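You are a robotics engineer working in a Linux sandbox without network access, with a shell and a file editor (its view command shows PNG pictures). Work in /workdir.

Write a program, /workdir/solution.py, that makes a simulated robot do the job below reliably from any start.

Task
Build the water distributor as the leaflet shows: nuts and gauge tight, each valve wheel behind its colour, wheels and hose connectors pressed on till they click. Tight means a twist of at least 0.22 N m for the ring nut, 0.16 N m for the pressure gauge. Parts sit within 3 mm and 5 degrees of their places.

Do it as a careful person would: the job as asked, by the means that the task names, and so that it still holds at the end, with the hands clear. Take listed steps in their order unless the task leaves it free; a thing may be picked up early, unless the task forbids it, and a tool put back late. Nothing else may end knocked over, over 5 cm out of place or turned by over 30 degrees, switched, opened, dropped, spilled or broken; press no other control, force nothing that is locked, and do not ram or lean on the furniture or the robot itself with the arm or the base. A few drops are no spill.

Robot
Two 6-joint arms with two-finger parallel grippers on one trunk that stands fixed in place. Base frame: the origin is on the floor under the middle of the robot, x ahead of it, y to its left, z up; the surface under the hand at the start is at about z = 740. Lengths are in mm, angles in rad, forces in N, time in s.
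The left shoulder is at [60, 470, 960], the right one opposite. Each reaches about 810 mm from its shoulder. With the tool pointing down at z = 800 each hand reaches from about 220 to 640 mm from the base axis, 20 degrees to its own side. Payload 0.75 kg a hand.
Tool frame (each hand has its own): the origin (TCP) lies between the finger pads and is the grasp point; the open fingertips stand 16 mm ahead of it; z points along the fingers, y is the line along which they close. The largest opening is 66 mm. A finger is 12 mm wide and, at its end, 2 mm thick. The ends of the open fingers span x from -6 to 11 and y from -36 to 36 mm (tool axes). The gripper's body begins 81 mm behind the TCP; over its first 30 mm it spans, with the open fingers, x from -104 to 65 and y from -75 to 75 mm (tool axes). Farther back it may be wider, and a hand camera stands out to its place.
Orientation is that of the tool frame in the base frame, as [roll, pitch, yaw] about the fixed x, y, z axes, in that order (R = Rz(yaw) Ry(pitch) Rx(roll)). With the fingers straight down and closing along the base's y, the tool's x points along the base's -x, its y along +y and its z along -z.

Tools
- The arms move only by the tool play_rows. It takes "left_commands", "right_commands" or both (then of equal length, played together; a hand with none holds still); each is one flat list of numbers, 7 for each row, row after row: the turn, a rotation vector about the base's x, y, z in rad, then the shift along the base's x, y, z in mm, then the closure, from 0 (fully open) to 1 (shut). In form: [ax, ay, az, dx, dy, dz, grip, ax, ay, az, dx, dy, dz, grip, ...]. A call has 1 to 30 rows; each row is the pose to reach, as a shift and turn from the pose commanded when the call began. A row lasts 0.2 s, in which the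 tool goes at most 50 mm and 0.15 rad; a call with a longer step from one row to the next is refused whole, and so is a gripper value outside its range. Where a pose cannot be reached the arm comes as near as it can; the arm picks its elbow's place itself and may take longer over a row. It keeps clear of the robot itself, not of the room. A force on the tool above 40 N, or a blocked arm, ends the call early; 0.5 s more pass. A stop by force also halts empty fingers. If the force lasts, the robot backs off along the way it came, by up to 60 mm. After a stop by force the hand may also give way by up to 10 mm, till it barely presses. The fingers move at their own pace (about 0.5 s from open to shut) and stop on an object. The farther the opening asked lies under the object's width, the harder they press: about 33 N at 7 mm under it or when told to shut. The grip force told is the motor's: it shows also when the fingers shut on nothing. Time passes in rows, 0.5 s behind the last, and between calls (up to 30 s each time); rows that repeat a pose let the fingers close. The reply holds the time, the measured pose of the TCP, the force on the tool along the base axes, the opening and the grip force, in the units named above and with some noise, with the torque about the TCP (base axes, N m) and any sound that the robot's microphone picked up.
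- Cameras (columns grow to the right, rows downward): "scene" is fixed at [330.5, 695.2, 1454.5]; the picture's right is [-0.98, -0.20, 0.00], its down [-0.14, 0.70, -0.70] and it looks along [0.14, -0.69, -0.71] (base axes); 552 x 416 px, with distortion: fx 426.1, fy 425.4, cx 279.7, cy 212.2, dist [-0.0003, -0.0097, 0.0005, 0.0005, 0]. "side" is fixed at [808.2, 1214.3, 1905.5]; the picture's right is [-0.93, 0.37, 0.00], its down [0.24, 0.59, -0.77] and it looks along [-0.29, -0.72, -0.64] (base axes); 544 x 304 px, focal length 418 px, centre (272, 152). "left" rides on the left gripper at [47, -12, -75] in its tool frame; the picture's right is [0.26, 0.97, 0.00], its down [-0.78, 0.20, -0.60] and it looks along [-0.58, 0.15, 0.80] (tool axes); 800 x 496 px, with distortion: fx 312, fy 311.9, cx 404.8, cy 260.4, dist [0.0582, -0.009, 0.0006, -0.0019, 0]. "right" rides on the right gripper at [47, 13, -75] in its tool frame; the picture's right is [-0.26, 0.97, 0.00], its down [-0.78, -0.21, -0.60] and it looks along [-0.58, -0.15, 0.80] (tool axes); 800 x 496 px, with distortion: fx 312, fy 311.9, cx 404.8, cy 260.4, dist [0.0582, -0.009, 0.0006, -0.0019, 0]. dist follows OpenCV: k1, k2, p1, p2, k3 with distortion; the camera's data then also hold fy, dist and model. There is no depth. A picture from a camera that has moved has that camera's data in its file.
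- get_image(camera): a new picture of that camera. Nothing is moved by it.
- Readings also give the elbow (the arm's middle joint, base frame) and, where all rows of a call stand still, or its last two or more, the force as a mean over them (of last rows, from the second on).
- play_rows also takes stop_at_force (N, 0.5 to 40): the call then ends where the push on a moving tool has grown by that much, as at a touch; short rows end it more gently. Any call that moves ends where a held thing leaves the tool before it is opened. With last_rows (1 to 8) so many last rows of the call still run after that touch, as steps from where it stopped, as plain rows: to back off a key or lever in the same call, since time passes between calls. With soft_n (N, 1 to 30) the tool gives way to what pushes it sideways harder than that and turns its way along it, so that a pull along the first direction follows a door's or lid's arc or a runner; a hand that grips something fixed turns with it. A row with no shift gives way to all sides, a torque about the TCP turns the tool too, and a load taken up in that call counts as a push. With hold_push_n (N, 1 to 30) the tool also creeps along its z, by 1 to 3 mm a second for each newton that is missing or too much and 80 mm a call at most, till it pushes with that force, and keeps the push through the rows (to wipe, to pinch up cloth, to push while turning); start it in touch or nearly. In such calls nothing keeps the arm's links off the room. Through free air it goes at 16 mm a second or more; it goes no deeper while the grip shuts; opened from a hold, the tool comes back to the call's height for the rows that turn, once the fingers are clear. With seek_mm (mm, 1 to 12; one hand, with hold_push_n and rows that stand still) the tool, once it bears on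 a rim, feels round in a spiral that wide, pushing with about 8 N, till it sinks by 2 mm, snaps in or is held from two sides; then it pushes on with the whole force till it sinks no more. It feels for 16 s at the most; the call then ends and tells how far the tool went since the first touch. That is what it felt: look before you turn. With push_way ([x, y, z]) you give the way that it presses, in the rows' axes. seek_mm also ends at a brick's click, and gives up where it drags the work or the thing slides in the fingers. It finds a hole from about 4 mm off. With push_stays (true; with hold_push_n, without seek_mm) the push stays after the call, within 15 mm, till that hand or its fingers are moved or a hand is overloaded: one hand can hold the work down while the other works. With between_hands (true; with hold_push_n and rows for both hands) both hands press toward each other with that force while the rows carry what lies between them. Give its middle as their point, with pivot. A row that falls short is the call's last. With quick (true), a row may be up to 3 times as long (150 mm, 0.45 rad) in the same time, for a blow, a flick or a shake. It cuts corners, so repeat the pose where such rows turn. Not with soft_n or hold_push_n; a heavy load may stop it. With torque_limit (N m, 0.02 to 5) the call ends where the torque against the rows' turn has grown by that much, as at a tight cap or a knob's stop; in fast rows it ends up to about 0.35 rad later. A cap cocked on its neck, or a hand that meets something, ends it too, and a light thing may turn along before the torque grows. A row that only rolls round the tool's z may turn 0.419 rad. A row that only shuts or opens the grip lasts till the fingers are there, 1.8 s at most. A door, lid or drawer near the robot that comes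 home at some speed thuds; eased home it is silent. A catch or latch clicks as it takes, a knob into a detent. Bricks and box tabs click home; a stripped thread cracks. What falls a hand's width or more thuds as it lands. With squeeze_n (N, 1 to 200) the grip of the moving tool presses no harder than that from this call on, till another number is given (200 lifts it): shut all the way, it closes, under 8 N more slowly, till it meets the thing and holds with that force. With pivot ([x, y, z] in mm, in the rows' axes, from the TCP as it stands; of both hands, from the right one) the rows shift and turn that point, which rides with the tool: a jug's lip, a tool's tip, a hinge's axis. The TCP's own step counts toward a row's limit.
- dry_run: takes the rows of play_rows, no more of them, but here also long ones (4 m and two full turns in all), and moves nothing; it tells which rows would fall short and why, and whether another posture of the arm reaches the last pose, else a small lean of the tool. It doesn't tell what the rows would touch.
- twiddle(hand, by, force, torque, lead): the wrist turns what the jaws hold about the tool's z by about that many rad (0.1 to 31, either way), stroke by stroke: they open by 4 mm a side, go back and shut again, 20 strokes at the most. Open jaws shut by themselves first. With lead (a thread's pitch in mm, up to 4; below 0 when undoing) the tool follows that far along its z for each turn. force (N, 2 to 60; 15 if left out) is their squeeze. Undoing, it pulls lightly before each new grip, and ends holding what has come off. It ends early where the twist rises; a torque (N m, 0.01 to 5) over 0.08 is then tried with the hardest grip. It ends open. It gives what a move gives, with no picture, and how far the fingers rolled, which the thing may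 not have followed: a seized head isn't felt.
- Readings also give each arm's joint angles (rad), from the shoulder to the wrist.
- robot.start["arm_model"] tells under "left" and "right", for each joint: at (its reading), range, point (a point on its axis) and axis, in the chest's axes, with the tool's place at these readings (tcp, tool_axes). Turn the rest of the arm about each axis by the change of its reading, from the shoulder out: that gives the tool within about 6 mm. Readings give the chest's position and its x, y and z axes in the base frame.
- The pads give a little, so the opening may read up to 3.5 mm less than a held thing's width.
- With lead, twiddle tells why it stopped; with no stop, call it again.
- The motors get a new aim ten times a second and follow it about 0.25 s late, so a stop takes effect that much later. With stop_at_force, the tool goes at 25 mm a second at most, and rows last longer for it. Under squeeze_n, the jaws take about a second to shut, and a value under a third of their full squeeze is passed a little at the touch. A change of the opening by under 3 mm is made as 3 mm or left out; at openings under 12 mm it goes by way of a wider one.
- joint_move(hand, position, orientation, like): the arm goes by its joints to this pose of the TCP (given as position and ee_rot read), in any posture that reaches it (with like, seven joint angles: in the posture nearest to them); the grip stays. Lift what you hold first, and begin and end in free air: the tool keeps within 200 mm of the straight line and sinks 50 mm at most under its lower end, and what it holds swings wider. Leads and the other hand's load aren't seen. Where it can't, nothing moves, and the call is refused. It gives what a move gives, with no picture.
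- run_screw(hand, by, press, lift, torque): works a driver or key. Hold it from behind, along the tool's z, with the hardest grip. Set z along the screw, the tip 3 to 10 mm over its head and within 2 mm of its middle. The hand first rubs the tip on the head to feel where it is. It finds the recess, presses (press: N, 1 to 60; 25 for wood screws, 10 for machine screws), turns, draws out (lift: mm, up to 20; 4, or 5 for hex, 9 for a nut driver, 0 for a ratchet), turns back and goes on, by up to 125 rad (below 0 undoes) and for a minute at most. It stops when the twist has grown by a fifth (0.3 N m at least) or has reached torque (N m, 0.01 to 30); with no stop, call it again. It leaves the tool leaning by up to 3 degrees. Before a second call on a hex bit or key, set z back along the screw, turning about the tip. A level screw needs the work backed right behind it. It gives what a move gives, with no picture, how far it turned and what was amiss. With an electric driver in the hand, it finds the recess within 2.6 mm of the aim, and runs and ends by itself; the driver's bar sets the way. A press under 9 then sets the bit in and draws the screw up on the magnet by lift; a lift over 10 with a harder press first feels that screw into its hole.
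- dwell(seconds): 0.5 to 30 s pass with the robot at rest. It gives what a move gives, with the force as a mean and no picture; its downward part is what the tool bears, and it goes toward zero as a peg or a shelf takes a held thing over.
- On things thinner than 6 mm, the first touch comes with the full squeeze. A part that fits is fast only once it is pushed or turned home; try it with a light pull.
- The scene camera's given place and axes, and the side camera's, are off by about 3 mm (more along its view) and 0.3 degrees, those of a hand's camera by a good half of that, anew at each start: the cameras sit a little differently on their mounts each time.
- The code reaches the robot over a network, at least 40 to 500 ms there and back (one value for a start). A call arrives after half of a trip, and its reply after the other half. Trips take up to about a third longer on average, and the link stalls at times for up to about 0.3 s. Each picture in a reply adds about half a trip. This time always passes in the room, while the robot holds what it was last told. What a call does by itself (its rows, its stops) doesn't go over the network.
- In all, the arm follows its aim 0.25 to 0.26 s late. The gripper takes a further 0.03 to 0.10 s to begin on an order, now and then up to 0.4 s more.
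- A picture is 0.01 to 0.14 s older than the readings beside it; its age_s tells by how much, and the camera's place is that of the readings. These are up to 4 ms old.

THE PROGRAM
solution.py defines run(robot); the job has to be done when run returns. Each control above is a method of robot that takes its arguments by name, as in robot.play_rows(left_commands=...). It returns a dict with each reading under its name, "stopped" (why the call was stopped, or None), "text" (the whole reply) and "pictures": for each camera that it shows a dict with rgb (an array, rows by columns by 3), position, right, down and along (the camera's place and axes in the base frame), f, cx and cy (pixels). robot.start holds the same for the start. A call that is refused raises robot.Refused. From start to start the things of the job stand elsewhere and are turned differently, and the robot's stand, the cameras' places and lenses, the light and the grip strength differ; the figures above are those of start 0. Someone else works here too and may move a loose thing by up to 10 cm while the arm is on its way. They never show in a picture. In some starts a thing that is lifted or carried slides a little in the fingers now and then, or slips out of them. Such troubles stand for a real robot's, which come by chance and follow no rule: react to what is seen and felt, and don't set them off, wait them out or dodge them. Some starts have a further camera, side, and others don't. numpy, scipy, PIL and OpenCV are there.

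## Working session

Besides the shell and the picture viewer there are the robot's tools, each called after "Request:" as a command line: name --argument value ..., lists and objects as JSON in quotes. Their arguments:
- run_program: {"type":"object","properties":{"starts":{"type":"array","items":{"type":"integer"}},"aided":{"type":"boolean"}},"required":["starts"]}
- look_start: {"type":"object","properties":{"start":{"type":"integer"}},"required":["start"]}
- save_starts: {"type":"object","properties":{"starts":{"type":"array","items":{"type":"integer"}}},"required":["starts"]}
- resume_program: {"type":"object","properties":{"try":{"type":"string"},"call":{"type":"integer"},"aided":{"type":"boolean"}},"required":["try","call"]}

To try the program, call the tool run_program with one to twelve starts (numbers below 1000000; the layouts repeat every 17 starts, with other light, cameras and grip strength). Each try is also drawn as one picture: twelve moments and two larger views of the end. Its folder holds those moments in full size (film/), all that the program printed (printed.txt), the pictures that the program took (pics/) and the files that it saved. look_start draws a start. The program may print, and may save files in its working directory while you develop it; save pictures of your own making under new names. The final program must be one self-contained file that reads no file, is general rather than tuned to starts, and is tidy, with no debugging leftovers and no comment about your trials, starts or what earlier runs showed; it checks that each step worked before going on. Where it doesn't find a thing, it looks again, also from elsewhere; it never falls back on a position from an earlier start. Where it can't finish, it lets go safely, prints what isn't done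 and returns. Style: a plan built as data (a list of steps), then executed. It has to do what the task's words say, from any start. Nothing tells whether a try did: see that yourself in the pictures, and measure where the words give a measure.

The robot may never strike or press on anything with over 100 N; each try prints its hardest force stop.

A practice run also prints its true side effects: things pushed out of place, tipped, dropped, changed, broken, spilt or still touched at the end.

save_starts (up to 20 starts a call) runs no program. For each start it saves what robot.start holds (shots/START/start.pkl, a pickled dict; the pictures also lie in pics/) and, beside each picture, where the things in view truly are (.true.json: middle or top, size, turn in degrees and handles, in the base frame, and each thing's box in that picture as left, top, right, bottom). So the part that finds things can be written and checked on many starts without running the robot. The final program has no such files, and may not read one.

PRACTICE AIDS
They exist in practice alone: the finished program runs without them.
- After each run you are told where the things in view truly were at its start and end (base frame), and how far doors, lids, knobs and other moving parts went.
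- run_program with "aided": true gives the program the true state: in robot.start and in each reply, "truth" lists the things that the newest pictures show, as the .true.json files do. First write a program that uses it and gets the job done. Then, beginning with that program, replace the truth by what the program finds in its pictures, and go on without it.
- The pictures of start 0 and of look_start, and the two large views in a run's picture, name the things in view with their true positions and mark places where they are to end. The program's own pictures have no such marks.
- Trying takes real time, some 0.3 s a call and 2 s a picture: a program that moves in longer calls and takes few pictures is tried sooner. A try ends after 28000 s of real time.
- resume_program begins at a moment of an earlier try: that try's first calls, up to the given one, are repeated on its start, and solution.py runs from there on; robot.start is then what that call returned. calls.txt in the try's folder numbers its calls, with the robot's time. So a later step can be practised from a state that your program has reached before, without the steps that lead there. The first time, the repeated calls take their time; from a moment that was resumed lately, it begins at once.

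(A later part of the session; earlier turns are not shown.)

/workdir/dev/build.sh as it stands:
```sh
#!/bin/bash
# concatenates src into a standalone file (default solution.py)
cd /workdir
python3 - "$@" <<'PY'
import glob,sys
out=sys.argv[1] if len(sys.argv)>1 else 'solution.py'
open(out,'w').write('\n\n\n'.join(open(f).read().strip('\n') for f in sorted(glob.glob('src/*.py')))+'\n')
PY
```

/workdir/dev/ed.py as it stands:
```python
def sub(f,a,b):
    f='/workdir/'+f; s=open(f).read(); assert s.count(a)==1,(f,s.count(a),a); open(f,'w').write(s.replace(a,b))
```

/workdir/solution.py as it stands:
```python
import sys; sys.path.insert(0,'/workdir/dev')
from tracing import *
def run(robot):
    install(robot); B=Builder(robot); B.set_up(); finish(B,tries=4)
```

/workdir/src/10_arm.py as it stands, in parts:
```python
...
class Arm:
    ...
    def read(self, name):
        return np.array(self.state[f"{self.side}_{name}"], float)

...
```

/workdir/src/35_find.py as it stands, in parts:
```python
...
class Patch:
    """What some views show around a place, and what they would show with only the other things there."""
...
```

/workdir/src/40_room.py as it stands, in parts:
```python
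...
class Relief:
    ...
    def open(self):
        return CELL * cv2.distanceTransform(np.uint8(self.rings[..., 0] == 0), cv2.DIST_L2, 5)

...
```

```bash
cd /workdir && cat src/35_find.py
```

```text
# ---------------------------------------------------------------- finding things

MISTAKEN = {TOP: [OTHER], BRASS: [WOOD, OTHER, YELLOW], GREEN: [BLACK], BLACK: [STEEL], WHITE: [TOP, STEEL], RED: [OTHER],
            YELLOW: [BRASS, WOOD], STEEL: [BLACK, WHITE], WOOD: [BRASS, TOP, OTHER, BLACK]}
ODDS = np.log([[0.8 if seen == real else 0.12 if seen in MISTAKEN.get(real, []) else 0.015 for seen in range(12)] for real in range(12)])
ODDS[WHITE, TOP] = ODDS[BRASS, WOOD] = ODDS[BLACK, STEEL] = np.log(0.4)
PLAUSIBLE = ODDS > -3
TILTS = {"insert": (0, 104), "nut": (0, 90, 180), "gauge": (0, 90, 180, 50), "connector": (0, 94, 180),
         **{f"{name} wheel": (0, 90, 180) for name in COLOURS}}
NUDGES = np.array(list(itertools.product((-0.5, 0, 0.5), repeat=3)))
STEP = 4.0
GRID = np.stack(np.broadcast_arrays(*np.mgrid[190:880:STEP, -660:660:STEP], TABLE), -1)


def best_views(views, point, others, count):
    """The views that show a place best: near, unhidden and from different sides."""
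    around = point + 12 * np.array([[0, 0, 0], X, -X, Y, -Y])
    rated = []
    for view in views:
        clear, far = view.shows(around), np.linalg.norm(around - view.C, axis=1)
        if clear.sum() >= 3 and far[0] < 620:
            clear &= cast(others, view.C, unit(around - view.C))[0] > far - 20
            rated += [[clear.mean() ** 2 / far[0], view, unit(point - view.C)]] * int(clear.sum() >= 3)
    chosen = []
    while rated and len(chosen) < count:
        _, view, sight = rated.pop(int(np.argmax([r[0] for r in rated])))
        chosen.append(view)
        for r in rated:
            r[0] *= min(1.0, 0.3 + angle(sight, r[2]) / 50)
    return chosen


class Patch:
    """What some views show around a place, and what they would show with only the other things there."""
    PITCH, COUNT = 2.5, 45
    SLIDES = np.array([[x, y, 0] for x in np.arange(-15, 16, PITCH) for y in np.arange(-15, 16, 2.5) if np.hypot(x, y) < 17])

    def __init__(self, views, point, others):
        square = self.PITCH * (np.mgrid[:self.COUNT, :self.COUNT].reshape(2, -1).T - self.COUNT // 2)
        self.relief, self.sights = Relief(others), []
        for view in views:
            frame = align(Z, point - view.C)
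            points = point + square @ frame[:, :2].T
            rays, seen = unit(points - view.C), view.stuff_at(points)
            far, stuff, _ = cast(others, view.C, rays)
            self.sights.append((view.C, frame, rays, seen, far * (seen != HIDDEN), ODDS[np.where(stuff == HIDDEN, WHITE, stuff), seen]))

    def weigh(self, thing, shifts=np.zeros((1, 3))):
        """For some shifts of a thing: how much better the views are explained with it, and on what share of it they agree with it."""
        gain, agree, count = np.zeros((3, len(shifts)))
        for origin, frame, rays, seen, behind, odds in self.sights:
            far, stuff, index = cast([thing], origin, rays)
            hits, moves = np.flatnonzero(index == 0), shifts @ frame
            at = np.clip(hits + (np.round(moves / self.PITCH).astype(int) @ [self.COUNT, 1, 0])[:, None], 0, len(rays) - 1)
            met = far[hits] + moves[:, 2:] < behind[at]
            gain += dot(ODDS[stuff[hits], seen[at]] - odds[at], met)
            agree += dot(PLAUSIBLE[stuff[hits], seen[at]], met)
            count += met.sum(1)
        return gain * self.PITCH ** 2 / 10 / len(self.sights), agree / (count + 1)

    def drop(self, part):
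        """Slide a part, resting on whatever is under it, to where it explains the views best. Returns its gain there, and the part."""
        points = part.p + part.solids[0].rims @ part.R.T + self.SLIDES[:, None]
        shifts = self.SLIDES + (np.maximum(self.relief.rings[cell_of(points) + (0,)], TABLE) - points[..., 2]).max(1)[:, None] * Z
        gain = self.weigh(part, shifts)[0]
        part.p = part.p + shifts[gain.argmax()]
        return gain.max(), part


def share_maps(views, height, judge):
    """For each place at a height over the table and each question: the share of the views that say yes, and how many can tell."""
    points = (GRID + height * Z).reshape(-1, 3)
    votes = np.zeros((2, 2, len(points)))
    for view in views:
        near = np.flatnonzero(np.linalg.norm(points - view.C, axis=1) < 600)
        seen = view.stuff_at(points[near])
        near, seen = near[seen != HIDDEN], seen[seen != HIDDEN]
        for k, (says, can) in enumerate(judge(view, points[near], seen)):
            votes[k, 0, near] += says & can
            votes[k, 1, near] += can
    return [(yes / np.maximum(count, 1.5), count) for yes, count in votes.reshape(2, 2, *GRID.shape[:2])]


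def odd_maps(views, known):
    """Where the views show something that is neither the table nor a known thing: with and without white, which may be glare."""
    def judge(view, points, seen):
        far, stuff, _ = cast(known, view.C, unit(points - view.C))
        odd, can = ~PLAUSIBLE[stuff, seen], (stuff != HIDDEN) & (far > np.linalg.norm(points - view.C, axis=1))
        return (odd, can), (odd & (seen != WHITE), can)
    return share_maps(views, 12, judge)


def find_by_section(thing, views, known, height, stuffs, unlevel=0.02):
    """Place a big thing where its cross-section at a height matches the views best. Returns the share of its edges seen."""
    share = share_maps(views, height, lambda view, points, seen: [(np.isin(seen, stuffs), True)])[0][0].astype(np.float32)
    points = np.stack(np.broadcast_arrays(*np.mgrid[-52:53, -52:53] * STEP, height), -1)
    section = np.float32(thing.distance(thing.p + points.reshape(-1, 3) @ thing.R.T) < 0).reshape(points.shape[:2])
    section -= ndimage.gaussian_filter(section, 4)
    matches = []
    for yaw in range(0, 360, 2):
        kernel = cv2.warpAffine(section, cv2.getRotationMatrix2D((52, 52), yaw, 1), section.shape)
        _, score, _, (column, row) = cv2.minMaxLoc(cv2.filter2D(share, -1, kernel, borderType=cv2.BORDER_CONSTANT))
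        matches.append((score, yaw, row, column))
    _, yaw, row, column = max(matches)
    R, fits = turn(rad(yaw) * Z), []
    for thing.p, thing.R in [(thing.p, thing.R)] + [(GRID[row, column] + side * R[:, 1], R) for side in (0, -7, 7)]:
        near = {view: 0 for along in (-0.7, 0, 0.7) for view in best_views(views, thing.at([along * thing.solids[0].size, 0, height]), known, 3)}
        share = fit(thing, list(near), known, [8, 8, 3 * unlevel, 0.4 * unlevel, 0.4 * unlevel, 2], thing.R, (8, 4, 2.5))
        fits.append((share, thing.p, thing.R))
    share, thing.p, thing.R = max(fits, key=lambda f: f[0])
    return share


def find_distributor(views, known):
    """The distributor, with the colours of its tags; None if it is not seen."""
    thing = Thing("distributor", np.zeros(3), np.eye(3), distributor_shape([WHITE] * 4))
    if find_by_section(thing, views, known, 33, [GREEN, BRASS], unlevel=1) < 0.6:
        return None
    tags = np.array([[thing.at([u + du, -49 + dv, 8]) for du in (-14, 0, 14) for dv in (-4, 4)] for u in OUTLETS])
    seen = np.concatenate([view.stuff_at(tags) for view in views], 1)
    order = max(itertools.permutations(COLOURS), key=lambda names: sum((row == COLOURS[n]).sum() for row, n in zip(seen, names)))
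    thing.solids, thing.notes["tags"] = distributor_shape([COLOURS[name] for name in order]), order
    return thing


def find_rack(views, known):
    thing = Thing("rack", np.zeros(3), np.eye(3))
    return thing if find_by_section(thing, views, known, 14, [WOOD]) > 0.5 else None


def find_leaflet(points, views):
    """The leaning white board that carries most of the points seen; None if there is none."""
    points = points[(points[:, 2] > TABLE + 25) & (points[:, 0] > 450)]
    if len(points) < 30:
        return None
    a, b, c = points[np.random.default_rng(0).integers(len(points), size=(3, 300))]
    normals = unit(np.cross(b - a, c - a))
    on = (np.abs(dot(points - a[:, None], normals[:, None])) < 4) & (np.abs(np.abs(normals[:, 2:]) - 0.5) < 0.3)
    points = points[on[on.sum(1).argmax()]]
    if len(points) < 30:
        return None
    middle = points.mean(0)
    normal = np.linalg.svd(points - middle, full_matrices=False)[2][2]
    normal = normal * np.sign(normal[2])
    across = unit(np.cross(Z, normal))
    R = np.stack([across, np.cross(normal, across), normal], 1)
    foot = middle + (TABLE - middle[2]) / R[2, 1] * R[:, 1]
    sheet = np.stack(np.broadcast_arrays(*np.mgrid[-360:360:4, 10:300:6], 0), -1) @ R.T + foot
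    seen = np.array([view.stuff_at(sheet) for view in views])
    white = (seen == WHITE).sum((0, 2)) / np.maximum((seen != HIDDEN).sum((0, 2)), 1)
    centre = 4 * np.convolve(white, np.ones(106), "same").argmax() - 362
    return Thing("leaflet", foot + centre * across, R, [Block((-219, 219), (-4, 315), (-10, 2), HIDDEN, False)])


def resting(kind, point, tilt=0, heading=0):
    """A part that rests with its middle over a point, its top tilted toward a heading."""
    part = Thing(kind, np.zeros(3), turn(rad(heading) * Z) @ turn(rad(tilt) * Y))
    part.p = point - np.r_[part.middle[:2], part.lowest]
    return part


def refit(part, views, others, rise, leans):
    """Fit a part that rests on something. Returns the share of its outline that the views show, and their match with all its edges."""
    lying, floor = abs(part.axis[2]) < 0.9, part.lowest
    spread = [5, 5, 3, 8, 8, 14] if leans else [5, 5, rise + 0.6 * lying, 0.01, 0.01 + 2.5 * lying, 0.01 + 14 * lying]
    outline = fit(part, views, others, spread, turn(np.arctan2(part.axis[1], part.axis[0]) * Z), (8, 4, 2.5))
    match = np.mean([edge_match(view, *some_edges(view, part, others), NUDGES).max() for view in views])
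    return outline, match * (abs(part.lowest - floor) < 2.5 + spread[2])


def identify(views, point, others, kinds, rise=0.4):
    """The part that best explains what the views show over a point; None if none does. Beside other things it may lean."""
    views = best_views(views, point + 14 * Z, others, 5)
    if len(views) < 2:
        return None
    patch = Patch(views, point + 18 * Z, others)

    def best(kinds, tilts, step):
        guesses = [max((patch.drop(resting(kind, point, tilt, heading)) for heading in range(0, 360, step if tilt % 180 else 360)), key=first)
                   for kind in kinds for tilt in tilts or TILTS[kind]]
        return [part for gain, part in sorted(guesses, key=first, reverse=True) if gain > max(0.5 * max(map(first, guesses)), 20)]

    flat = best(list(dict.fromkeys(part.kind for part in best(kinds, (0, 180, 90), 60)))[:3], None, 30)[:4]
    leaning = best([flat[0].kind], range(15, 180, 15), 30)[:3] if flat and patch.relief.open_at(point) < 25 else []
    found = []
    for part in flat + leaning:
        outline, match = refit(part, views, others, rise, part in leaning)
        (gain,), (agree,) = patch.weigh(part)
        part.notes["rating"] = gain * outline * match * (1 + 0.03 * part.axis[2] - 0.08 * (part in leaning))
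        found += [part] * bool(outline > 0.65 and match > 0.3 and agree > 0.55 and gain > 50)
    return max(found, key=lambda part: part.notes["rating"], default=None)


def blobs(odd, count, least=0.2, most=35):
    """The middles of the spots that stand out of a map, the clearest first."""
    sharp = ndimage.gaussian_filter(odd, 1.6)
    peak = sharp - ndimage.gaussian_filter(odd, 9)
    seeds = np.argwhere((peak == ndimage.maximum_filter(peak, 7)) & (peak > least) & (sharp > least + 0.1) & (count >= 2))
    for seed in sorted(map(tuple, seeds), key=lambda seed: -peak[seed])[:most]:
        point = GRID[seed]
        for _ in range(3):
            weight = np.maximum(odd - 0.6 * sharp[seed], 0) * (np.linalg.norm(GRID - point, axis=2) < 24)
            point = np.average(GRID.reshape(-1, 3), 0, weight.ravel() + 1e-12)
        yield point


def find_parts(views, known, rise=0.4):
    """All parts that the views show besides the known things, and the map of places seen to be free."""
    maps, parts, tried = odd_maps(views, known), [], [np.zeros(3)]
    for point in itertools.chain(*(blobs(*layer) for layer in maps)):
        if np.linalg.norm(tried - point, axis=1).min() > 6 and all(thing.distance(point[None] + 12 * Z)[0] > 6 for thing in known + parts):
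            tried.append(point)
            parts += filter(None, [identify(views, point, known + parts, TILTS, rise)])
    return parts, (ndimage.gaussian_filter(maps[1][0], 1.6) < 0.4) & (maps[1][1] >= 2)


def find_strays(views, known, kind):
    """Parts of one kind that hardly stand out, as against or on other things; the clearest first."""
    def judge(view, points, seen):
        far, stuff, _ = cast(known, view.C, unit(points - view.C))
        return [(np.isin(seen, SHAPES[kind][0].stuff) & (seen != stuff), (stuff != HIDDEN) & (far > np.linalg.norm(points - view.C, axis=1)))]
    parts = []
    for point in blobs(*share_maps(views, 14, judge)[0], least=0.08, most=16):
        parts += filter(None, [identify(views, point, known + parts, [kind])])
    return sorted(parts, key=lambda part: -part.notes["rating"])
```

```bash
cd /workdir && python3 - <<'E'
import sys; sys.path.insert(0,'dev')
from ed import sub
f='src/35_find.py'
sub(f,'''    PITCH, COUNT = 2.5, 45
    SLIDES = np.array([[x, y, 0] for x in np.arange(-15, 16, PITCH) for y in np.arange(-15, 16, 2.5) if np.hypot(x, y) < 17])
''','''    PITCH, COUNT = 2.5, 45
    SLIDES = PITCH * np.array([[x, y, 0] for x in range(-6, 7) for y in range(-6, 7) if np.hypot(x, y) < 6.8])
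''')
E
dev/build.sh && python3 - <<'E'
import ast,re,collections
src=open('/workdir/solution.py').read()
t=ast.parse(src)
names=collections.Counter(re.findall(r'[A-Za-z_][A-Za-z_0-9]*',src))
defs=set()
for n in ast.walk(t):
    if isinstance(n,(ast.FunctionDef,ast.ClassDef)): defs.add(n.name)
    if isinstance(n,ast.Name) and isinstance(n.ctx,ast.Store): defs.add(n.id)
    if isinstance(n,ast.Attribute) and isinstance(n.ctx,ast.Store): defs.add(n.attr)
    if isinstance(n,ast.alias): defs.add((n.asname or n.name).split('.')[0])
    if isinstance(n,ast.arg): defs.add(n.arg)
print([d for d in defs if names[d]<2])
# unused locals
for fn in ast.walk(t):
    if isinstance(fn,ast.FunctionDef):
        st={n.id for n in ast.walk(fn) if isinstance(n,ast.Name) and isinstance(n.ctx,ast.Store)}|{a.arg for a in fn.args.args}
        ld={n.id for n in ast.walk(fn) if isinstance(n,ast.Name) and isinstance(n.ctx,ast.Load)}
        u=st-ld-{'_','self'}
        if u: print(fn.name,u)
print(max(len(l) for l in src.splitlines()), len(src.splitlines()))
print([l for l in src.splitlines() if 'print(' in l or 'open(' in l or '#' in l])
E
python3 -c "
import numpy as np
a=np.array([[x, y, 0] for x in np.arange(-15, 16, 2.5) for y in np.arange(-15, 16, 2.5) if np.hypot(x, y) < 17])
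import solution
print(np.abs(a-solution.Patch.SLIDES).max())"
```

```text
['__post_init__', 'DOWN']
edges {'eye'}
153 2056
['# ---------------------------------------------------------------- the arms', '# ---------------------------------------------------------------- shapes of things', '# ---------------------------------------------------------------- pictures and calibration', '# ---------------------------------------------------------------- fitting shapes to pictures', '# ---------------------------------------------------------------- finding things', '# ---------------------------------------------------------------- room to move', 'def footprint(thing):', '            cells, tops = footprint(thing)', '    def open(self):', '# ---------------------------------------------------------------- ways to grip and to pass a part on', '# ---------------------------------------------------------------- looking and travelling', '# ---------------------------------------------------------------- taking, carrying and setting down', '# ---------------------------------------------------------------- drawing the distributor within reach', '# ---------------------------------------------------------------- putting parts on', '                print(f"{step.name}: {trouble}")', '# ---------------------------------------------------------------- the plan', '        print(f"Stopped: {trouble}")', '        print(f"The hands are not clear: {trouble}")', '    print(f"Not done: {\', \'.join(left)}." if left else "The distributor is built.")']
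0.0
```

```bash
cd /workdir && cat src/70_build.py
```

```text
# ---------------------------------------------------------------- putting parts on

TURNS = 3.0
FRICTION = 0.12


@dataclass(frozen=True, eq=False)
class Step:
    """A part and its seat. It meets the seat `lip` mm over home and, if it is within `play` mm, sinks on by more than `sinks` mm."""
    kind: str
    name: str
    seat: np.ndarray
    lip: float
    play: float
    sinks: float
    clicks: bool = False
    pitch: float = 0.0
    twist: float = 0.0


class Builder(Mover):
    """Puts parts on the distributor."""

    def ways_at(self, step, height=None, width=None):
        """The ways to have a hand at a seat: strokes for a part that is screwed on; else those that leave the shoulder room to push."""
        seat, (grip, across, _) = self.base.at(step.seat), GRIPS[step.kind]
        relief = Relief(self.things(self.seated.get(step)), seat)
        if step.pitch:
            return strokes(self.arms, seat + grip * Z, across, relief)
        found = stances(self.arms, seat + (height or grip) * Z, across if width is None else width, relief)
        for arm, ways in zip(self.arms, found):
            ways["cost"] += (np.maximum(arm.angles(*grip_pose(ways))[..., 1] + 0.13 - arm.limits[1, 1], 0) / 0.03) ** 2
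        return usable(found)

    def dab(self, arm, point, heading):
        """Lift the held part a little and lower its foot toward a point. Returns how far from it the foot ends."""
        arm.play([arm.hold.upright(point + z * Z, heading) for z in (13, 13, 10, 6, 2, 0)])
        return arm.hold.check() - point

    def sink(self, arm, heading, level, goal):
        """If the held part has got under a level, lower it with a light push while it follows. Returns where its foot is."""
        foot = arm.hold.where()
        while goal < foot[2] < level - 0.9:
            level = foot[2]
            arm.play([arm.hold.upright(foot - z * Z, heading) for z in (2, 4.5)], force=(-9 if level < goal + 1 else -3) * Z)
            foot = arm.hold.where()
        return foot

    def find_lip(self, arm, step, heading):
        """Trim the aim in the air over a seat. Returns the height of the seat's lip, by touch where the part sinks but little."""
        lip = self.base.at(step.seat) + step.lip * Z
        for gain in (0.5, 0.35):
            miss = self.dab(arm, lip + 7 * Z, heading)
            if miss[2] > 10:
                raise Trouble(f"something is in the way of the {step.kind}")
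            arm.learn(gain * miss)
        if step.sinks < 4:
            return lip[2] - 5.5 + self.dab(arm, lip + 5.5 * (tool(heading)[:, 1] - Z), heading)[2]
        return lip[2]

    def engage(self, arm, step, heading):
        """Dab the part at its seat till it goes on, each time where the seat is then likeliest to be. Returns its home there."""
        grid = np.stack(np.meshgrid(*[np.arange(-5, 5.01, 0.25)] * 2, [0.0]), -1)[:, :, 0]
        belief = (1 + dot(grid, grid) / 3) ** -1.5
        for _ in range(3):
            seat = self.base.at(step.seat)
            lip = level = self.find_lip(arm, step, heading)
            rims = [lip]
            for _ in range(10):
                aim = seat + grid.reshape(-1, 3)[ndimage.gaussian_filter(belief, 3).argmax()]
                miss = self.dab(arm, np.r_[aim[:2], level - 5.5], heading)
                goal = np.percentile(rims, 60) - step.sinks
                foot = self.sink(arm, heading, level, goal)
                if norm((foot - seat)[:2]) > 6:
                    break
                if foot[2] < goal:
                    return np.r_[foot[:2], lip - step.lip]
                rims += [foot[2]] * int(-1.6 < foot[2] - lip < 3.5)
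                level = foot[2] if foot[2] < lip - 3.5 else np.percentile(rims, 60)
                arm.learn(miss * [0.2, 0.2, 0])
                belief *= 1 - 0.9 / (1 + np.exp((np.linalg.norm((grid + seat - foot)[..., :2], axis=-1) - step.play) / 0.2))
            arm.play([arm.hold.upright(np.r_[foot[:2], z], heading) for z in np.linspace(foot[2] + 4, lip + 25, 6)], rest=2)
            self.sight_seat(self.measure(arm))
        raise Trouble(f"the {step.kind} does not go on")

    def push(self, arm, p, R):
        """Press down toward a pose, harder and harder, till something clicks or gives no more. Returns the way that is left."""
        for force in (4, 9, 13, 17, 20, 23, 26, 29, 32):
            if arm.clicked or arm.pose()[0][2] < p[2] - 4 or arm.read("ft_force")[2] > 32:
                break
            if arm.play([(p + max(arm.pose()[0][2] - p[2] - 3, -1) * Z, R)], force=-force * Z)["stopped"]:
                break
        return arm.pose()[0][2] - p[2]

    def press_top(self, step, part):
        """Press a part home with the tips of the shut fingers. Returns the arm and how far the part stays over home."""
        top = part.solids[0].z.max()
        ways = self.ways_at(step, top + 7, 0)
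        way = ways[ways["cost"].argmin()]
        arm, view = self.hover(way)
        self.follow_base(view)
        R = tool(way["heading"], way["lean"])
        p = self.base.at(step.seat) + top * Z - R @ [np.clip(2.5 + way["lean"], -3, 8), 0, 16]
        arm.fingers(0)
        self.descend(arm, p + (step.lip + 3) * Z, R)
        arm.clicked = False
        arm.play([(p + z * Z, R) for z in np.linspace(step.lip + 3, 0, 6)])
        proud = self.push(arm, p, R)
        arm.play([arm.pose()])
        return arm, proud

    def inspect(self, arm, step, part):
        """Lift the hand off a part, and see that the part is on its seat."""
        self.rise(arm)
        arm.fingers(OPENING)
        view = self.look(arm)
        part.p, part.R = self.base.at(step.seat), np.eye(3)
        self.follow_base(view)
        if self.evidence(step, view) <= 0:
            raise Trouble(f"the {step.kind} is not on its seat")

    def press(self, step, arm, way, home):
        """Press a part home: first in the grip that brought it, then from above."""
        part, fast = self.seated[step], False
        if arm:
            proud = self.push(arm, *arm.hold.upright(home, way["heading"]))
            if not step.clicks and proud > 7:
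                self.loose.append(self.seated.pop(step))
                raise Trouble(f"the {step.kind} does not slide in")
            self.let_go(arm)
            fast = arm.clicked
            if not step.clicks and proud < 0.7 and self.pinch(arm, GRIPS[step.kind].width):
                self.let_go(arm)
                fast = True
            self.inspect(arm, step, part)
        for _ in range(3):
            if fast:
                return
            arm, proud = self.press_top(step, part)
            fast = arm.clicked or abs(proud) < 2
            self.inspect(arm, step, part)
            if proud < -4 and not fast:
                break
        if not fast:
            raise Trouble(f"the {step.kind} does not go home")

    def orbit(self, step, pose, degrees):
        """A pose that is turned clockwise round a seat."""
        axis, spin = self.base.at(step.seat), turn(-rad(degrees) * Z)
        return axis + spin @ (pose[0] - axis), spin @ pose[1]

    def stroke(self, arm, step, sweep):
        """Turn the gripped part along its thread. Tells whether it went freely."""
        p, R = arm.pose()
        poses = [self.orbit(step, (p - step.pitch * a / 360 * Z, R), a) for a in np.r_[2, np.arange(6.5, sweep - 2, 6.5), sweep]]
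        stopped = arm.play(poses, force=-2 * Z, torque_limit=0.3)["stopped"]
        if stopped and "torque" not in stopped:
            raise Trouble(f"the turning was stopped ({stopped})")
        return not stopped

    def tighten(self, arm, step, sweep):
        """Turn the gripped part a few degrees at a time. Tells whether the twist has got well over what is asked."""
        pose, degrees, twists = arm.pose(), 0, [0.0]
        while degrees < sweep + 6 * (twists[-1] > 0.1):
            degrees += 2 if twists[-1] > 0.1 else 4
            arm.play([self.orbit(step, pose, degrees)], force=-2 * Z, rest=2)
            twists.append(arm.read("ft_torque")[2] - FRICTION)
            if min(twists[-2] + 0.05, twists[-1]) > step.twist + 0.12 or min(twists[-6:]) > step.twist + 0.03:
                return True
        return False

    def screw(self, step, arm, way, home):
        """Screw a part on stroke by stroke, the last ones slowly, till the twist has risen."""
        part, (grip, width, _) = self.seated[step], GRIPS[step.kind]
        ways = self.ways_at(step)
        best = ways[ways["cost"].argmin()]
        turned, free = part.notes.get("turned", 0.0), True

        def start(way):
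            return grip_pose(way, self.base.at(step.seat) + (grip + step.pitch * max(TURNS - turned / 360, 0)) * Z)

        if arm:
            arm.play([arm.hold.upright(home + (TURNS * step.pitch - 1) * Z, way["heading"])], force=-2 * Z)
        while turned < 360 * (TURNS + 1.5):
            if not arm:
                way = best
                arm, view = self.hover(way)
                self.follow_base(view)
                arm.fingers(width + GAP)
                self.descend(arm, *start(way))
            if not arm.hold and not self.pinch(arm, width):
                raise Trouble(f"the fingers miss the {step.kind}")
            left, before = 360 * TURNS - 45 - turned, arm.pose()[1]
            if free and left > 15:
                free = self.stroke(arm, step, min(way["sweep"], left))
            elif self.tighten(arm, step, way["sweep"] if free else 24):
                break
            else:
                free = True
            went = -np.degrees(turn_of(arm.pose()[1] @ before.T)[2])
            part.notes["turned"] = turned = turned + went
            self.let_go(arm)
            if way["cost"] > best["cost"] + 0.7:
                self.rise(arm)
                arm = None
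            else:
                back = [self.orbit(step, start(way), a) for a in [went, *np.arange(went - 3, 4, -7), 3, 1, 0, 0]]
                arm.play([(p + min(3 * (len(back) - 1 - i), 8) * Z, R) for i, (p, R) in enumerate(back)])
                arm.settle(*start(way))
        else:
            raise Trouble(f"the {step.kind} does not get tight")
        self.let_go(arm)
        self.inspect(arm, step, part)

    def put_on(self, step):
        arm = way = home = None
        if step not in self.seated:
            if not any(part.kind == "connector" for part in self.seated.values()):
                self.make_room(step.kind)
            arm, way = self.fetch([part for part in self.loose if part.kind == step.kind], self.ways_at(step))
            arm.clicked = False
            home = self.engage(arm, step, way["heading"])
            self.loose.remove(arm.hold.part)
            self.seated[step] = arm.hold.part
        (self.screw if step.pitch else self.press)(step, arm, way, home)
        self.seated[step].done = True

    def clear_hands(self):
        """Leave what is on its seat, set down what is not, and lift the fingers clear."""
        for arm in self.arms:
            if arm.hold and arm.hold.lost:
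                arm.hold = None
            if not arm.parked and (not arm.hold or arm.hold.part not in self.loose):
                self.let_go(arm)
            if not arm.parked and arm.pose()[0][2] < TABLE + 110:
                self.rise(arm)
            if arm.hold:
                self.carry(arm, self.rest_places(arm.hold.part.kind, Relief(self.things(arm.hold.part))))

    def recover(self, step):
        """Free the hands and look at everything anew, also whether a part is on the step's seat."""
        for arm in self.arms:
            arm.mishaps += [arm.pose()] * (not arm.parked)
        self.clear_hands()
        self.seated.setdefault(step, Thing(step.kind, self.base.at(step.seat), np.eye(3)))
        self.look_round(self.survey())

    def achieve(self, step, refusal, tries=6):
        """Do a step; after a mishap, look again and go on from what is seen."""
        for attempt in range(tries):
            try:
                if attempt:
                    self.recover(step)
                return self.put_on(step)
            except (Trouble, refusal) as trouble:
                print(f"{step.name}: {trouble}")
        raise Trouble(f"{step.name} failed {tries} times")
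```

```bash
cd /workdir && grep -n "DOWN" src/*.py dev/*.py | head; grep -n "def edges" -A12 src/15_shapes.py
```

```text
src/00_head.py:15:DOWN = np.diag([-1.0, 1.0, -1.0])
dev/base.py:4:DOWN=np.diag([-1.,1,-1])
dev/design.py:55:q0=arms[0].angles(np.array([330,150,1030.]),DOWN); qe=arms[0].angles(np.array([280,420,960.]),DOWN); w=np.array([2.5,2,2,1,1,1])
42:    def edges(self, eye, gap):
43-        """Points and tangents of the rims and of the outline as seen from `eye`."""
44-        eye = (eye - self.at) @ self.R
45-        points, tangents = [], []
46-        for r, z in zip(self.r, self.z):
47-            a = np.linspace(0, 2 * np.pi, int(2 * np.pi * r / gap), endpoint=False)
48-            points.append(np.c_[r * np.cos(a), r * np.sin(a), np.full_like(a, z)])
49-            tangents.append(np.c_[-np.sin(a), np.cos(a), 0 * a])
50-        for i in np.flatnonzero(~self.flat):
51-            share = (self.r[i] + self.slope[i] * (eye[2] - self.z[i])) / max(np.hypot(*eye[:2]), 1e-6)
52-            n = int(abs(self.z[i + 1] - self.z[i]) / gap)
53-            if abs(share) < 1 and n:
54-                for a in np.arctan2(eye[1], eye[0]) + np.array([1, -1]) * np.arccos(share):
--
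83:    def edges(self, eye, gap):
84-        points, tangents = [np.zeros((0, 3))], [np.zeros((0, 3))]
85-        span = self.high - self.low
86-        for k, corner in itertools.product(range(3), itertools.product((0, 1), repeat=3)):
87-            n = int(span[k] / gap / 2)
88-            if self.sharp and n and corner[k] == 0 and (corner[2] or span[2] > 1):
89-                shares = (np.arange(n) + 0.5) / n
90-                points.append(self.low + span * corner + shares[:, None] * span * np.eye(3)[k])
91-                tangents.append(np.tile(np.eye(3)[k], (n, 1)))
92-        return np.vstack(points), np.vstack(tangents)
93-
94-    def distance(self, points):
95-        out = np.abs(points - self.middle) - (self.high - self.low) / 2
```

```bash
cd /workdir && python3 - <<'E'
import sys; sys.path.insert(0,'dev')
from ed import sub
sub('src/00_head.py','DOWN = np.diag([-1.0, 1.0, -1.0])\n','')
E
dev/build.sh && cp solution.py tmp/solution_055.py && python3 -c "import solution; print('ok')"; df -h /workdir | tail -1; ls runs | tail -5
```

```text
ok
/dev/vda        252G  9.5G   72G  12% /
054_start207
054_start208
054_start209
054_start211
054_start215
```

Request:
run_program --starts '[216,227,229,230,231,236]' --aided false

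```text
start 216: the program ran to its end; ended at 1711 s after 880 calls; force stops 0; side effects: none; picture: runs/055_start216/film.png
truly, at the start (base frame, mm): water distributor middle [479.0, -78.0, 767.0], turned -91.0 degrees; valve insert middle [305.0, 139.0, 761.0], turned 57.0 degrees; valve insert middle [631.0, -110.0, 761.0], turned -131.0 degrees; valve insert middle [643.0, 38.0, 761.0], turned 16.0 degrees; valve insert middle [313.0, -92.0, 761.0], turned 131.0 degrees; ring nut middle [376.0, -104.0, 747.0], turned -101.0 degrees; ring nut middle [351.0, -188.0, 747.0], turned -85.0 degrees; ring nut middle [341.0, -259.0, 747.0], turned -82.0 degrees; ring nut middle [465.0, -408.0, 747.0], turned -96.0 degrees; pressure gauge middle [394.0, 213.0, 755.0], turned -129.0 degrees; red valve wheel middle [641.0, 141.0, 749.0], turned -89.0 degrees; blue valve wheel middle [465.0, 141.0, 749.0], turned -129.0 degrees; yellow valve wheel middle [585.0, 163.0, 749.0], turned -107.0 degrees; white valve wheel middle [550.0, 239.0, 749.0], turned 56.0 degrees; hose connector middle [573.0, -296.0, 762.0], turned -95.0 degrees; hose connector middle [430.0, -300.0, 762.0], turned -95.0 degrees
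truly, at the end (base frame, mm): water distributor middle [480.0, -78.0, 767.0], turned -91.0 degrees; valve insert middle [514.0, -78.0, 800.0], turned -4.0 degrees; valve insert middle [514.0, -144.0, 800.0], turned -101.0 degrees; valve insert middle [513.0, -210.0, 800.0], turned 138.0 degrees; valve insert middle [514.0, -12.0, 800.0], turned -124.0 degrees; ring nut middle [513.0, -209.0, 792.0], turned -4.0 degrees; ring nut middle [513.0, -143.0, 792.0], turned -96.0 degrees; ring nut middle [514.0, -77.0, 792.0], turned -117.0 degrees; ring nut middle [515.0, -11.0, 792.0], turned -104.0 degrees; pressure gauge middle [515.0, 55.0, 793.0], turned -154.0 degrees; red valve wheel middle [514.0, -12.0, 820.0], turned -119.0 degrees; blue valve wheel middle [514.0, -78.0, 820.0], turned -100.0 degrees; yellow valve wheel middle [514.0, -144.0, 820.0], turned -93.0 degrees; white valve wheel middle [513.0, -210.0, 820.0], turned 3.0 degrees; hose connector middle [460.0, -77.0, 793.0], turned -81.0 degrees; hose connector middle [460.0, -11.0, 793.0], turned 102.0 degrees
The distributor is built.

start 227: the program ran to its end; ended at 2266 s after 1163 calls; force stops 0; side effects: none; picture: runs/055_start227/film.png
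truly, at the start (base frame, mm): water distributor middle [531.0, 4.0, 767.0], turned -88.0 degrees; valve insert middle [615.0, 270.0, 761.0], turned -62.0 degrees; valve insert middle [486.0, 393.0, 761.0], turned -96.0 degrees; valve insert middle [640.0, -37.0, 761.0], turned 0.0 degrees; valve insert middle [311.0, 209.0, 761.0], turned 150.0 degrees; ring nut middle [354.0, -11.0, 747.0], turned -63.0 degrees; ring nut middle [428.0, -60.0, 747.0], turned -93.0 degrees; ring nut middle [414.0, -123.0, 747.0], turned -64.0 degrees; ring nut middle [354.0, -210.0, 747.0], turned -66.0 degrees; pressure gauge middle [362.0, 286.0, 755.0], turned -111.0 degrees; red valve wheel middle [668.0, 232.0, 749.0], turned 104.0 degrees; blue valve wheel middle [472.0, 225.0, 749.0], turned -120.0 degrees; yellow valve wheel middle [537.0, 244.0, 749.0], turned -110.0 degrees; white valve wheel middle [576.0, 332.0, 749.0], turned -81.0 degrees; hose connector middle [464.0, -231.0, 762.0], turned -118.0 degrees; hose connector middle [348.0, -315.0, 762.0], turned -70.0 degrees
truly, at the end (base frame, mm): water distributor middle [473.0, -15.0, 767.0], turned -85.0 degrees; valve insert middle [519.0, -143.0, 800.0], turned -175.0 degrees; valve insert middle [501.0, 54.0, 800.0], turned 176.0 degrees; valve insert middle [513.0, -77.0, 800.0], turned -44.0 degrees; valve insert middle [507.0, -12.0, 800.0], turned 109.0 degrees; ring nut middle [501.0, 54.0, 792.0], turned -75.0 degrees; ring nut middle [513.0, -77.0, 792.0], turned 4.0 degrees; ring nut middle [519.0, -143.0, 792.0], turned 0.0 degrees; ring nut middle [507.0, -11.0, 792.0], turned -116.0 degrees; pressure gauge middle [496.0, 120.0, 793.0], turned -119.0 degrees; red valve wheel middle [501.0,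 54.0, 820.0], turned 44.0 degrees; blue valve wheel middle [507.0, -12.0, 820.0], turned -90.0 degrees; yellow valve wheel middle [513.0, -77.0, 820.0], turned -95.0 degrees; white valve wheel middle [519.0, -143.0, 820.0], turned 24.0 degrees; hose connector middle [459.0, -82.0, 793.0], turned -163.0 degrees; hose connector middle [453.0, -16.0, 793.0], turned -144.0 degrees
insert 2: the hand did not arrive (stopped in row 8 (left hand): the held thing left the tool; the commanded pose is now the measured one)
insert 2: the insert is not where it was
The distributor is built.

start 229: the program ran to its end; ended at 2038 s after 1021 calls; force stops 0; side effects: none; picture: runs/055_start229/film.png
truly, at the start (base frame, mm): water distributor middle [572.0, -31.0, 767.0], turned -93.0 degrees; valve insert middle [664.0, 287.0, 761.0], turned 101.0 degrees; valve insert middle [312.0, 59.0, 761.0], turned -176.0 degrees; valve insert middle [329.0, 308.0, 761.0], turned -107.0 degrees; valve insert middle [314.0, 202.0, 761.0], turned 143.0 degrees; ring nut middle [331.0, -22.0, 747.0], turned -105.0 degrees; ring nut middle [464.0, -87.0, 747.0], turned -85.0 degrees; ring nut middle [408.0, -34.0, 747.0], turned -103.0 degrees; ring nut middle [334.0, -119.0, 747.0], turned -90.0 degrees; pressure gauge middle [402.0, 312.0, 755.0], turned 61.0 degrees; red valve wheel middle [530.0, 359.0, 749.0], turned -96.0 degrees; blue valve wheel middle [475.0, 270.0, 749.0], turned -116.0 degrees; yellow valve wheel middle [622.0, 188.0, 749.0], turned -67.0 degrees; white valve wheel middle [578.0, 254.0, 749.0], turned -102.0 degrees; hose connector middle [442.0, -151.0, 756.0], turned -128.0 degrees; hose connector middle [422.0, -311.0,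 762.0], turned -78.0 degrees
truly, at the end (base frame, mm): water distributor middle [500.0, -25.0, 767.0], turned -92.0 degrees; valve insert middle [529.0, -158.0, 800.0], turned -94.0 degrees; valve insert middle [534.0, -26.0, 800.0], turned -145.0 degrees; valve insert middle [536.0, 40.0, 800.0], turned 43.0 degrees; ring nut middle [536.0, 40.0, 792.0], turned 4.0 degrees; ring nut middle [529.0, -158.0, 792.0], turned 144.0 degrees; ring nut middle [531.0, -92.0, 792.0], turned -25.0 degrees; ring nut middle [534.0, -26.0, 792.0], turned 15.0 degrees; pressure gauge middle [539.0, 106.0, 793.0], turned 26.0 degrees; red valve wheel middle [536.0, 40.0, 820.0], turned -6.0 degrees; blue valve wheel middle [534.0, -26.0, 820.0], turned 108.0 degrees; yellow valve wheel middle [531.0, -92.0, 820.0], turned -88.0 degrees; white valve wheel middle [529.0, -158.0, 820.0], turned 168.0 degrees; hose connector middle [478.0, -90.0, 793.0], turned -170.0 degrees; hose connector middle [480.0, -24.0, 793.0], turned 118.0 degrees; hose connector middle [482.0, 42.0, 793.0], turned -17.0 degrees
The distributor is built.

start 230: the program ran to its end; ended at 1888 s after 912 calls; force stops 0; side effects: none; picture: runs/055_start230/film.png
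truly, at the start (base frame, mm): water distributor middle [495.0, 91.0, 767.0], turned -92.0 degrees; valve insert middle [310.0, 81.0, 761.0], turned 4.0 degrees; valve insert middle [605.0, 361.0, 761.0], turned -81.0 degrees; valve insert middle [606.0, 116.0, 761.0], turned 64.0 degrees; valve insert middle [306.0, 168.0, 761.0], turned 70.0 degrees; ring nut middle [368.0, 64.0, 747.0], turned -110.0 degrees; ring nut middle [374.0, 7.0, 747.0], turned -90.0 degrees; ring nut middle [348.0, -56.0, 747.0], turned -123.0 degrees; ring nut middle [408.0, -170.0, 747.0], turned -103.0 degrees; pressure gauge middle [333.0, 371.0, 755.0], turned -67.0 degrees; red valve wheel middle [613.0, 448.0, 749.0], turned -61.0 degrees; blue valve wheel middle [447.0, 353.0, 749.0], turned -84.0 degrees; yellow valve wheel middle [605.0, 301.0, 749.0], turned -89.0 degrees; white valve wheel middle [422.0, 422.0, 749.0], turned -122.0 degrees; hose connector middle [480.0, -146.0, 762.0], turned -99.0 degrees; hose connector middle [351.0, -216.0, 762.0], turned -89.0 degrees
truly, at the end (base frame, mm): water distributor middle [495.0, 91.0, 767.0], turned -93.0 degrees; valve insert middle [529.0, 90.0, 800.0], turned -40.0 degrees; valve insert middle [532.0, 156.0, 800.0], turned -67.0 degrees; valve insert middle [523.0, -42.0, 800.0], turned 77.0 degrees; valve insert middle [527.0, 24.0, 800.0], turned -21.0 degrees; ring nut middle [532.0, 156.0, 792.0], turned -142.0 degrees; ring nut middle [526.0, 24.0, 792.0], turned -104.0 degrees; ring nut middle [529.0, 90.0, 792.0], turned -34.0 degrees; ring nut middle [524.0, -42.0, 792.0], turned 45.0 degrees; pressure gauge middle [535.0, 222.0, 793.0], turned 149.0 degrees; red valve wheel middle [532.0, 156.0, 820.0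], turned -46.0 degrees; blue valve wheel middle [529.0, 90.0, 820.0], turned 171.0 degrees; yellow valve wheel middle [527.0, 24.0, 820.0], turned -60.0 degrees; white valve wheel middle [523.0, -42.0, 820.0], turned 73.0 degrees; hose connector middle [475.0, 92.0, 793.0], turned -131.0 degrees; hose connector middle [478.0, 158.0, 793.0], turned -179.0 degrees
ring nut 3: the nut is not where it was
The distributor is built.

start 231: the program ran to its end; ended at 2190 s after 1040 calls; force stops 0; side effects: none; picture: runs/055_start231/film.png
truly, at the start (base frame, mm): water distributor middle [507.0, 3.0, 767.0], turned -90.0 degrees; valve insert middle [671.0, 313.0, 761.0], turned -124.0 degrees; valve insert middle [416.0, 188.0, 761.0], turned 148.0 degrees; valve insert middle [632.0, 84.0, 761.0], turned 57.0 degrees; valve insert middle [307.0, -26.0, 761.0], turned -173.0 degrees; ring nut middle [398.0, -10.0, 747.0], turned -82.0 degrees; ring nut middle [382.0, -105.0, 747.0], turned -95.0 degrees; ring nut middle [368.0, -161.0, 747.0], turned -90.0 degrees; ring nut middle [402.0, -222.0, 747.0], turned 126.0 degrees; pressure gauge middle [331.0, 278.0, 755.0], turned -109.0 degrees; red valve wheel middle [548.0, 327.0, 749.0], turned -98.0 degrees; blue valve wheel middle [436.0, 244.0, 749.0], turned -100.0 degrees; yellow valve wheel middle [496.0, 226.0, 749.0], turned -73.0 degrees; white valve wheel middle [438.0, 308.0, 749.0], turned -109.0 degrees; hose connector middle [483.0, -262.0, 756.0], turned 2.0 degrees; hose connector middle [352.0, -297.0, 762.0], turned -118.0 degrees
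truly, at the end (base frame, mm): water distributor middle [491.0, -22.0, 767.0], turned -89.0 degrees; valve insert middle [524.0, 45.0, 800.0], turned -134.0 degrees; valve insert middle [528.0, -153.0, 800.0], turned -55.0 degrees; valve insert middle [527.0, -87.0, 800.0], turned 88.0 degrees; ring nut middle [525.0, -21.0, 792.0], turned -35.0 degrees; ring nut middle [524.0, 45.0, 792.0], turned -47.0 degrees; ring nut middle [527.0, -87.0, 792.0], turned -130.0 degrees; ring nut middle [528.0, -153.0, 792.0], turned 43.0 degrees; pressure gauge middle [523.0, 111.0, 793.0], turned -133.0 degrees; red valve wheel middle [524.0, 45.0, 820.0], turned -173.0 degrees; blue valve wheel middle [525.0, -21.0, 820.0], turned -71.0 degrees; yellow valve wheel middle [527.0, -87.0, 820.0], turned -13.0 degrees; white valve wheel middle [528.0, -153.0, 820.0], turned -137.0 degrees; hose connector middle [474.0, -154.0, 793.0], turned 154.0 degrees; hose connector middle [471.0, -22.0, 793.0], turned 152.0 degrees; hose connector middle [473.0, -88.0, 793.0], turned -131.0 degrees
insert 4: the insert slipped out
The distributor is built.

start 236: the program ran to its end; ended at 1956 s after 1036 calls; force stops 0; side effects: none; picture: runs/055_start236/film.png
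truly, at the start (base frame, mm): water distributor middle [558.0, -13.0, 767.0], turned -92.0 degrees; valve insert middle [341.0, 141.0, 761.0], turned 176.0 degrees; valve insert middle [332.0, 72.0, 761.0], turned 52.0 degrees; valve insert middle [463.0, -2.0, 750.0], turned 64.0 degrees; valve insert middle [301.0, -103.0, 761.0], turned 72.0 degrees; ring nut middle [337.0, -31.0, 747.0], turned -93.0 degrees; ring nut middle [439.0, -40.0, 747.0], turned 108.0 degrees; ring nut middle [426.0, -109.0, 747.0], turned -93.0 degrees; ring nut middle [324.0, -217.0, 747.0], turned -77.0 degrees; pressure gauge middle [344.0, 263.0, 755.0], turned -84.0 degrees; red valve wheel middle [642.0, 350.0, 749.0], turned -92.0 degrees; blue valve wheel middle [439.0, 245.0, 749.0], turned 33.0 degrees; yellow valve wheel middle [561.0, 267.0, 749.0], turned -79.0 degrees; white valve wheel middle [415.0, 331.0, 749.0], turned -57.0 degrees; hose connector middle [475.0, -246.0, 756.0], turned -126.0 degrees; hose connector middle [474.0, -333.0, 762.0], turned -76.0 degrees
truly, at the end (base frame, mm): water distributor middle [526.0, -30.0, 767.0], turned -87.0 degrees; valve insert middle [556.0, 38.0, 800.0], turned 146.0 degrees; valve insert middle [559.0, -28.0, 800.0], turned 84.0 degrees; valve insert middle [566.0, -160.0, 800.0], turned 153.0 degrees; valve insert middle [563.0, -93.0, 800.0], turned -18.0 degrees; ring nut middle [556.0, 39.0, 792.0], turned 7.0 degrees; ring nut middle [566.0, -159.0, 792.0], turned -180.0 degrees; ring nut middle [559.0, -27.0, 792.0], turned -23.0 degrees; ring nut middle [563.0, -93.0, 792.0], turned -129.0 degrees; pressure gauge middle [553.0, 104.0, 793.0], turned -103.0 degrees; red valve wheel middle [556.0, 38.0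, 820.0], turned -167.0 degrees; blue valve wheel middle [559.0, -28.0, 820.0], turned 107.0 degrees; yellow valve wheel middle [563.0, -93.0, 820.0], turned -138.0 degrees; white valve wheel middle [566.0, -160.0, 820.0], turned 47.0 degrees; hose connector middle [512.0, -162.0, 793.0], turned -168.0 degrees; hose connector middle [502.0, 36.0, 793.0], turned -1.0 degrees
The distributor is built.
```

View /workdir/runs/055_start216/film.png

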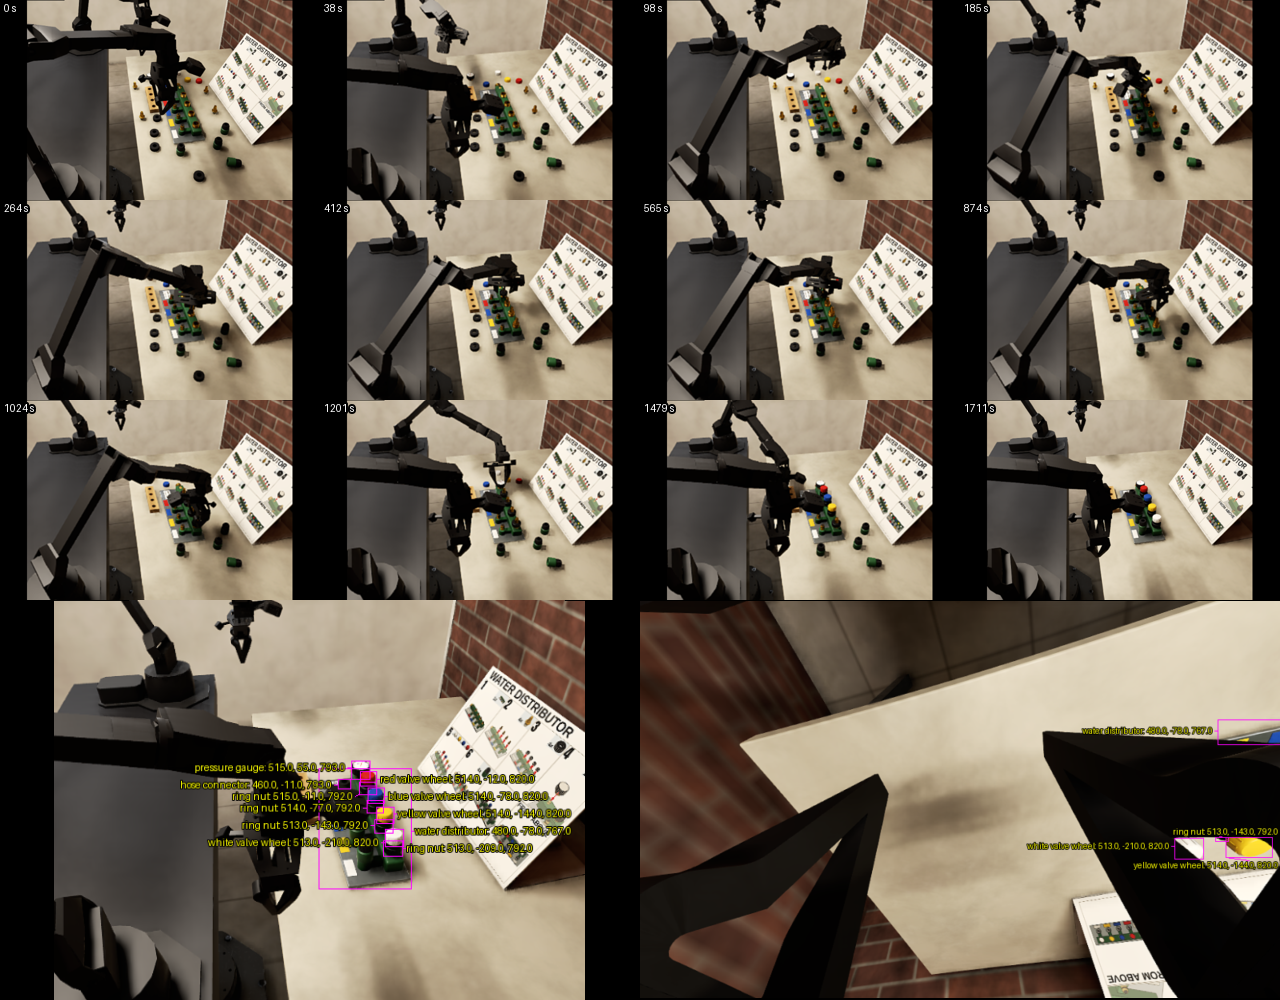

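```bash
cd /workdir && ls runs/055_start216 runs/055_start216/film && ls runs/055_start216/pics | tail -6 && tail -5 runs/055_start216/calls.txt | cut -c1-300
```

```text
runs/055_start216:
calls.txt
film
film.png
pics
printed.txt
solution.py

runs/055_start216/film:
00_0s.png
01_38s.png
02_98s.png
03_185s.png
04_264s.png
05_412s.png
06_565s.png
07_874s.png
08_1024s.png
09_1201s.png
10_1479s.png
11_1711s.png
918_right.json
918_right.png
925_right.json
925_right.png
936_right.json
936_right.png
876 1700.4 s get_image
877 1701.7 s play_rows
878 1702.9 s play_rows
879 1704.9 s play_rows
880 1711.3 s play_rows
```

```bash
cd /workdir && cat > dev/last.py <<'E'
import sys,glob,cv2,numpy as np,re,os
ims=[]
for r in sys.argv[1:]:
    fs=sorted(glob.glob(f'runs/{r}/pics/*.png'),key=lambda f:int(re.findall(r'(\d+)_',os.path.basename(f))[0]))
    im=cv2.imread(fs[-1]); cv2.putText(im,r+' '+os.path.basename(fs[-1]),(8,24),0,0.7,(0,255,255),2); ims.append(im)
if len(ims)%2: ims.append(0*ims[0])
cv2.imwrite('tmp/last.png',np.vstack([np.hstack(ims[i:i+2]) for i in range(0,len(ims),2)]))
E
python3 dev/last.py 055_start216 055_start227 055_start229 055_start230 055_start231 055_start236
```

```text
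(no output)
```

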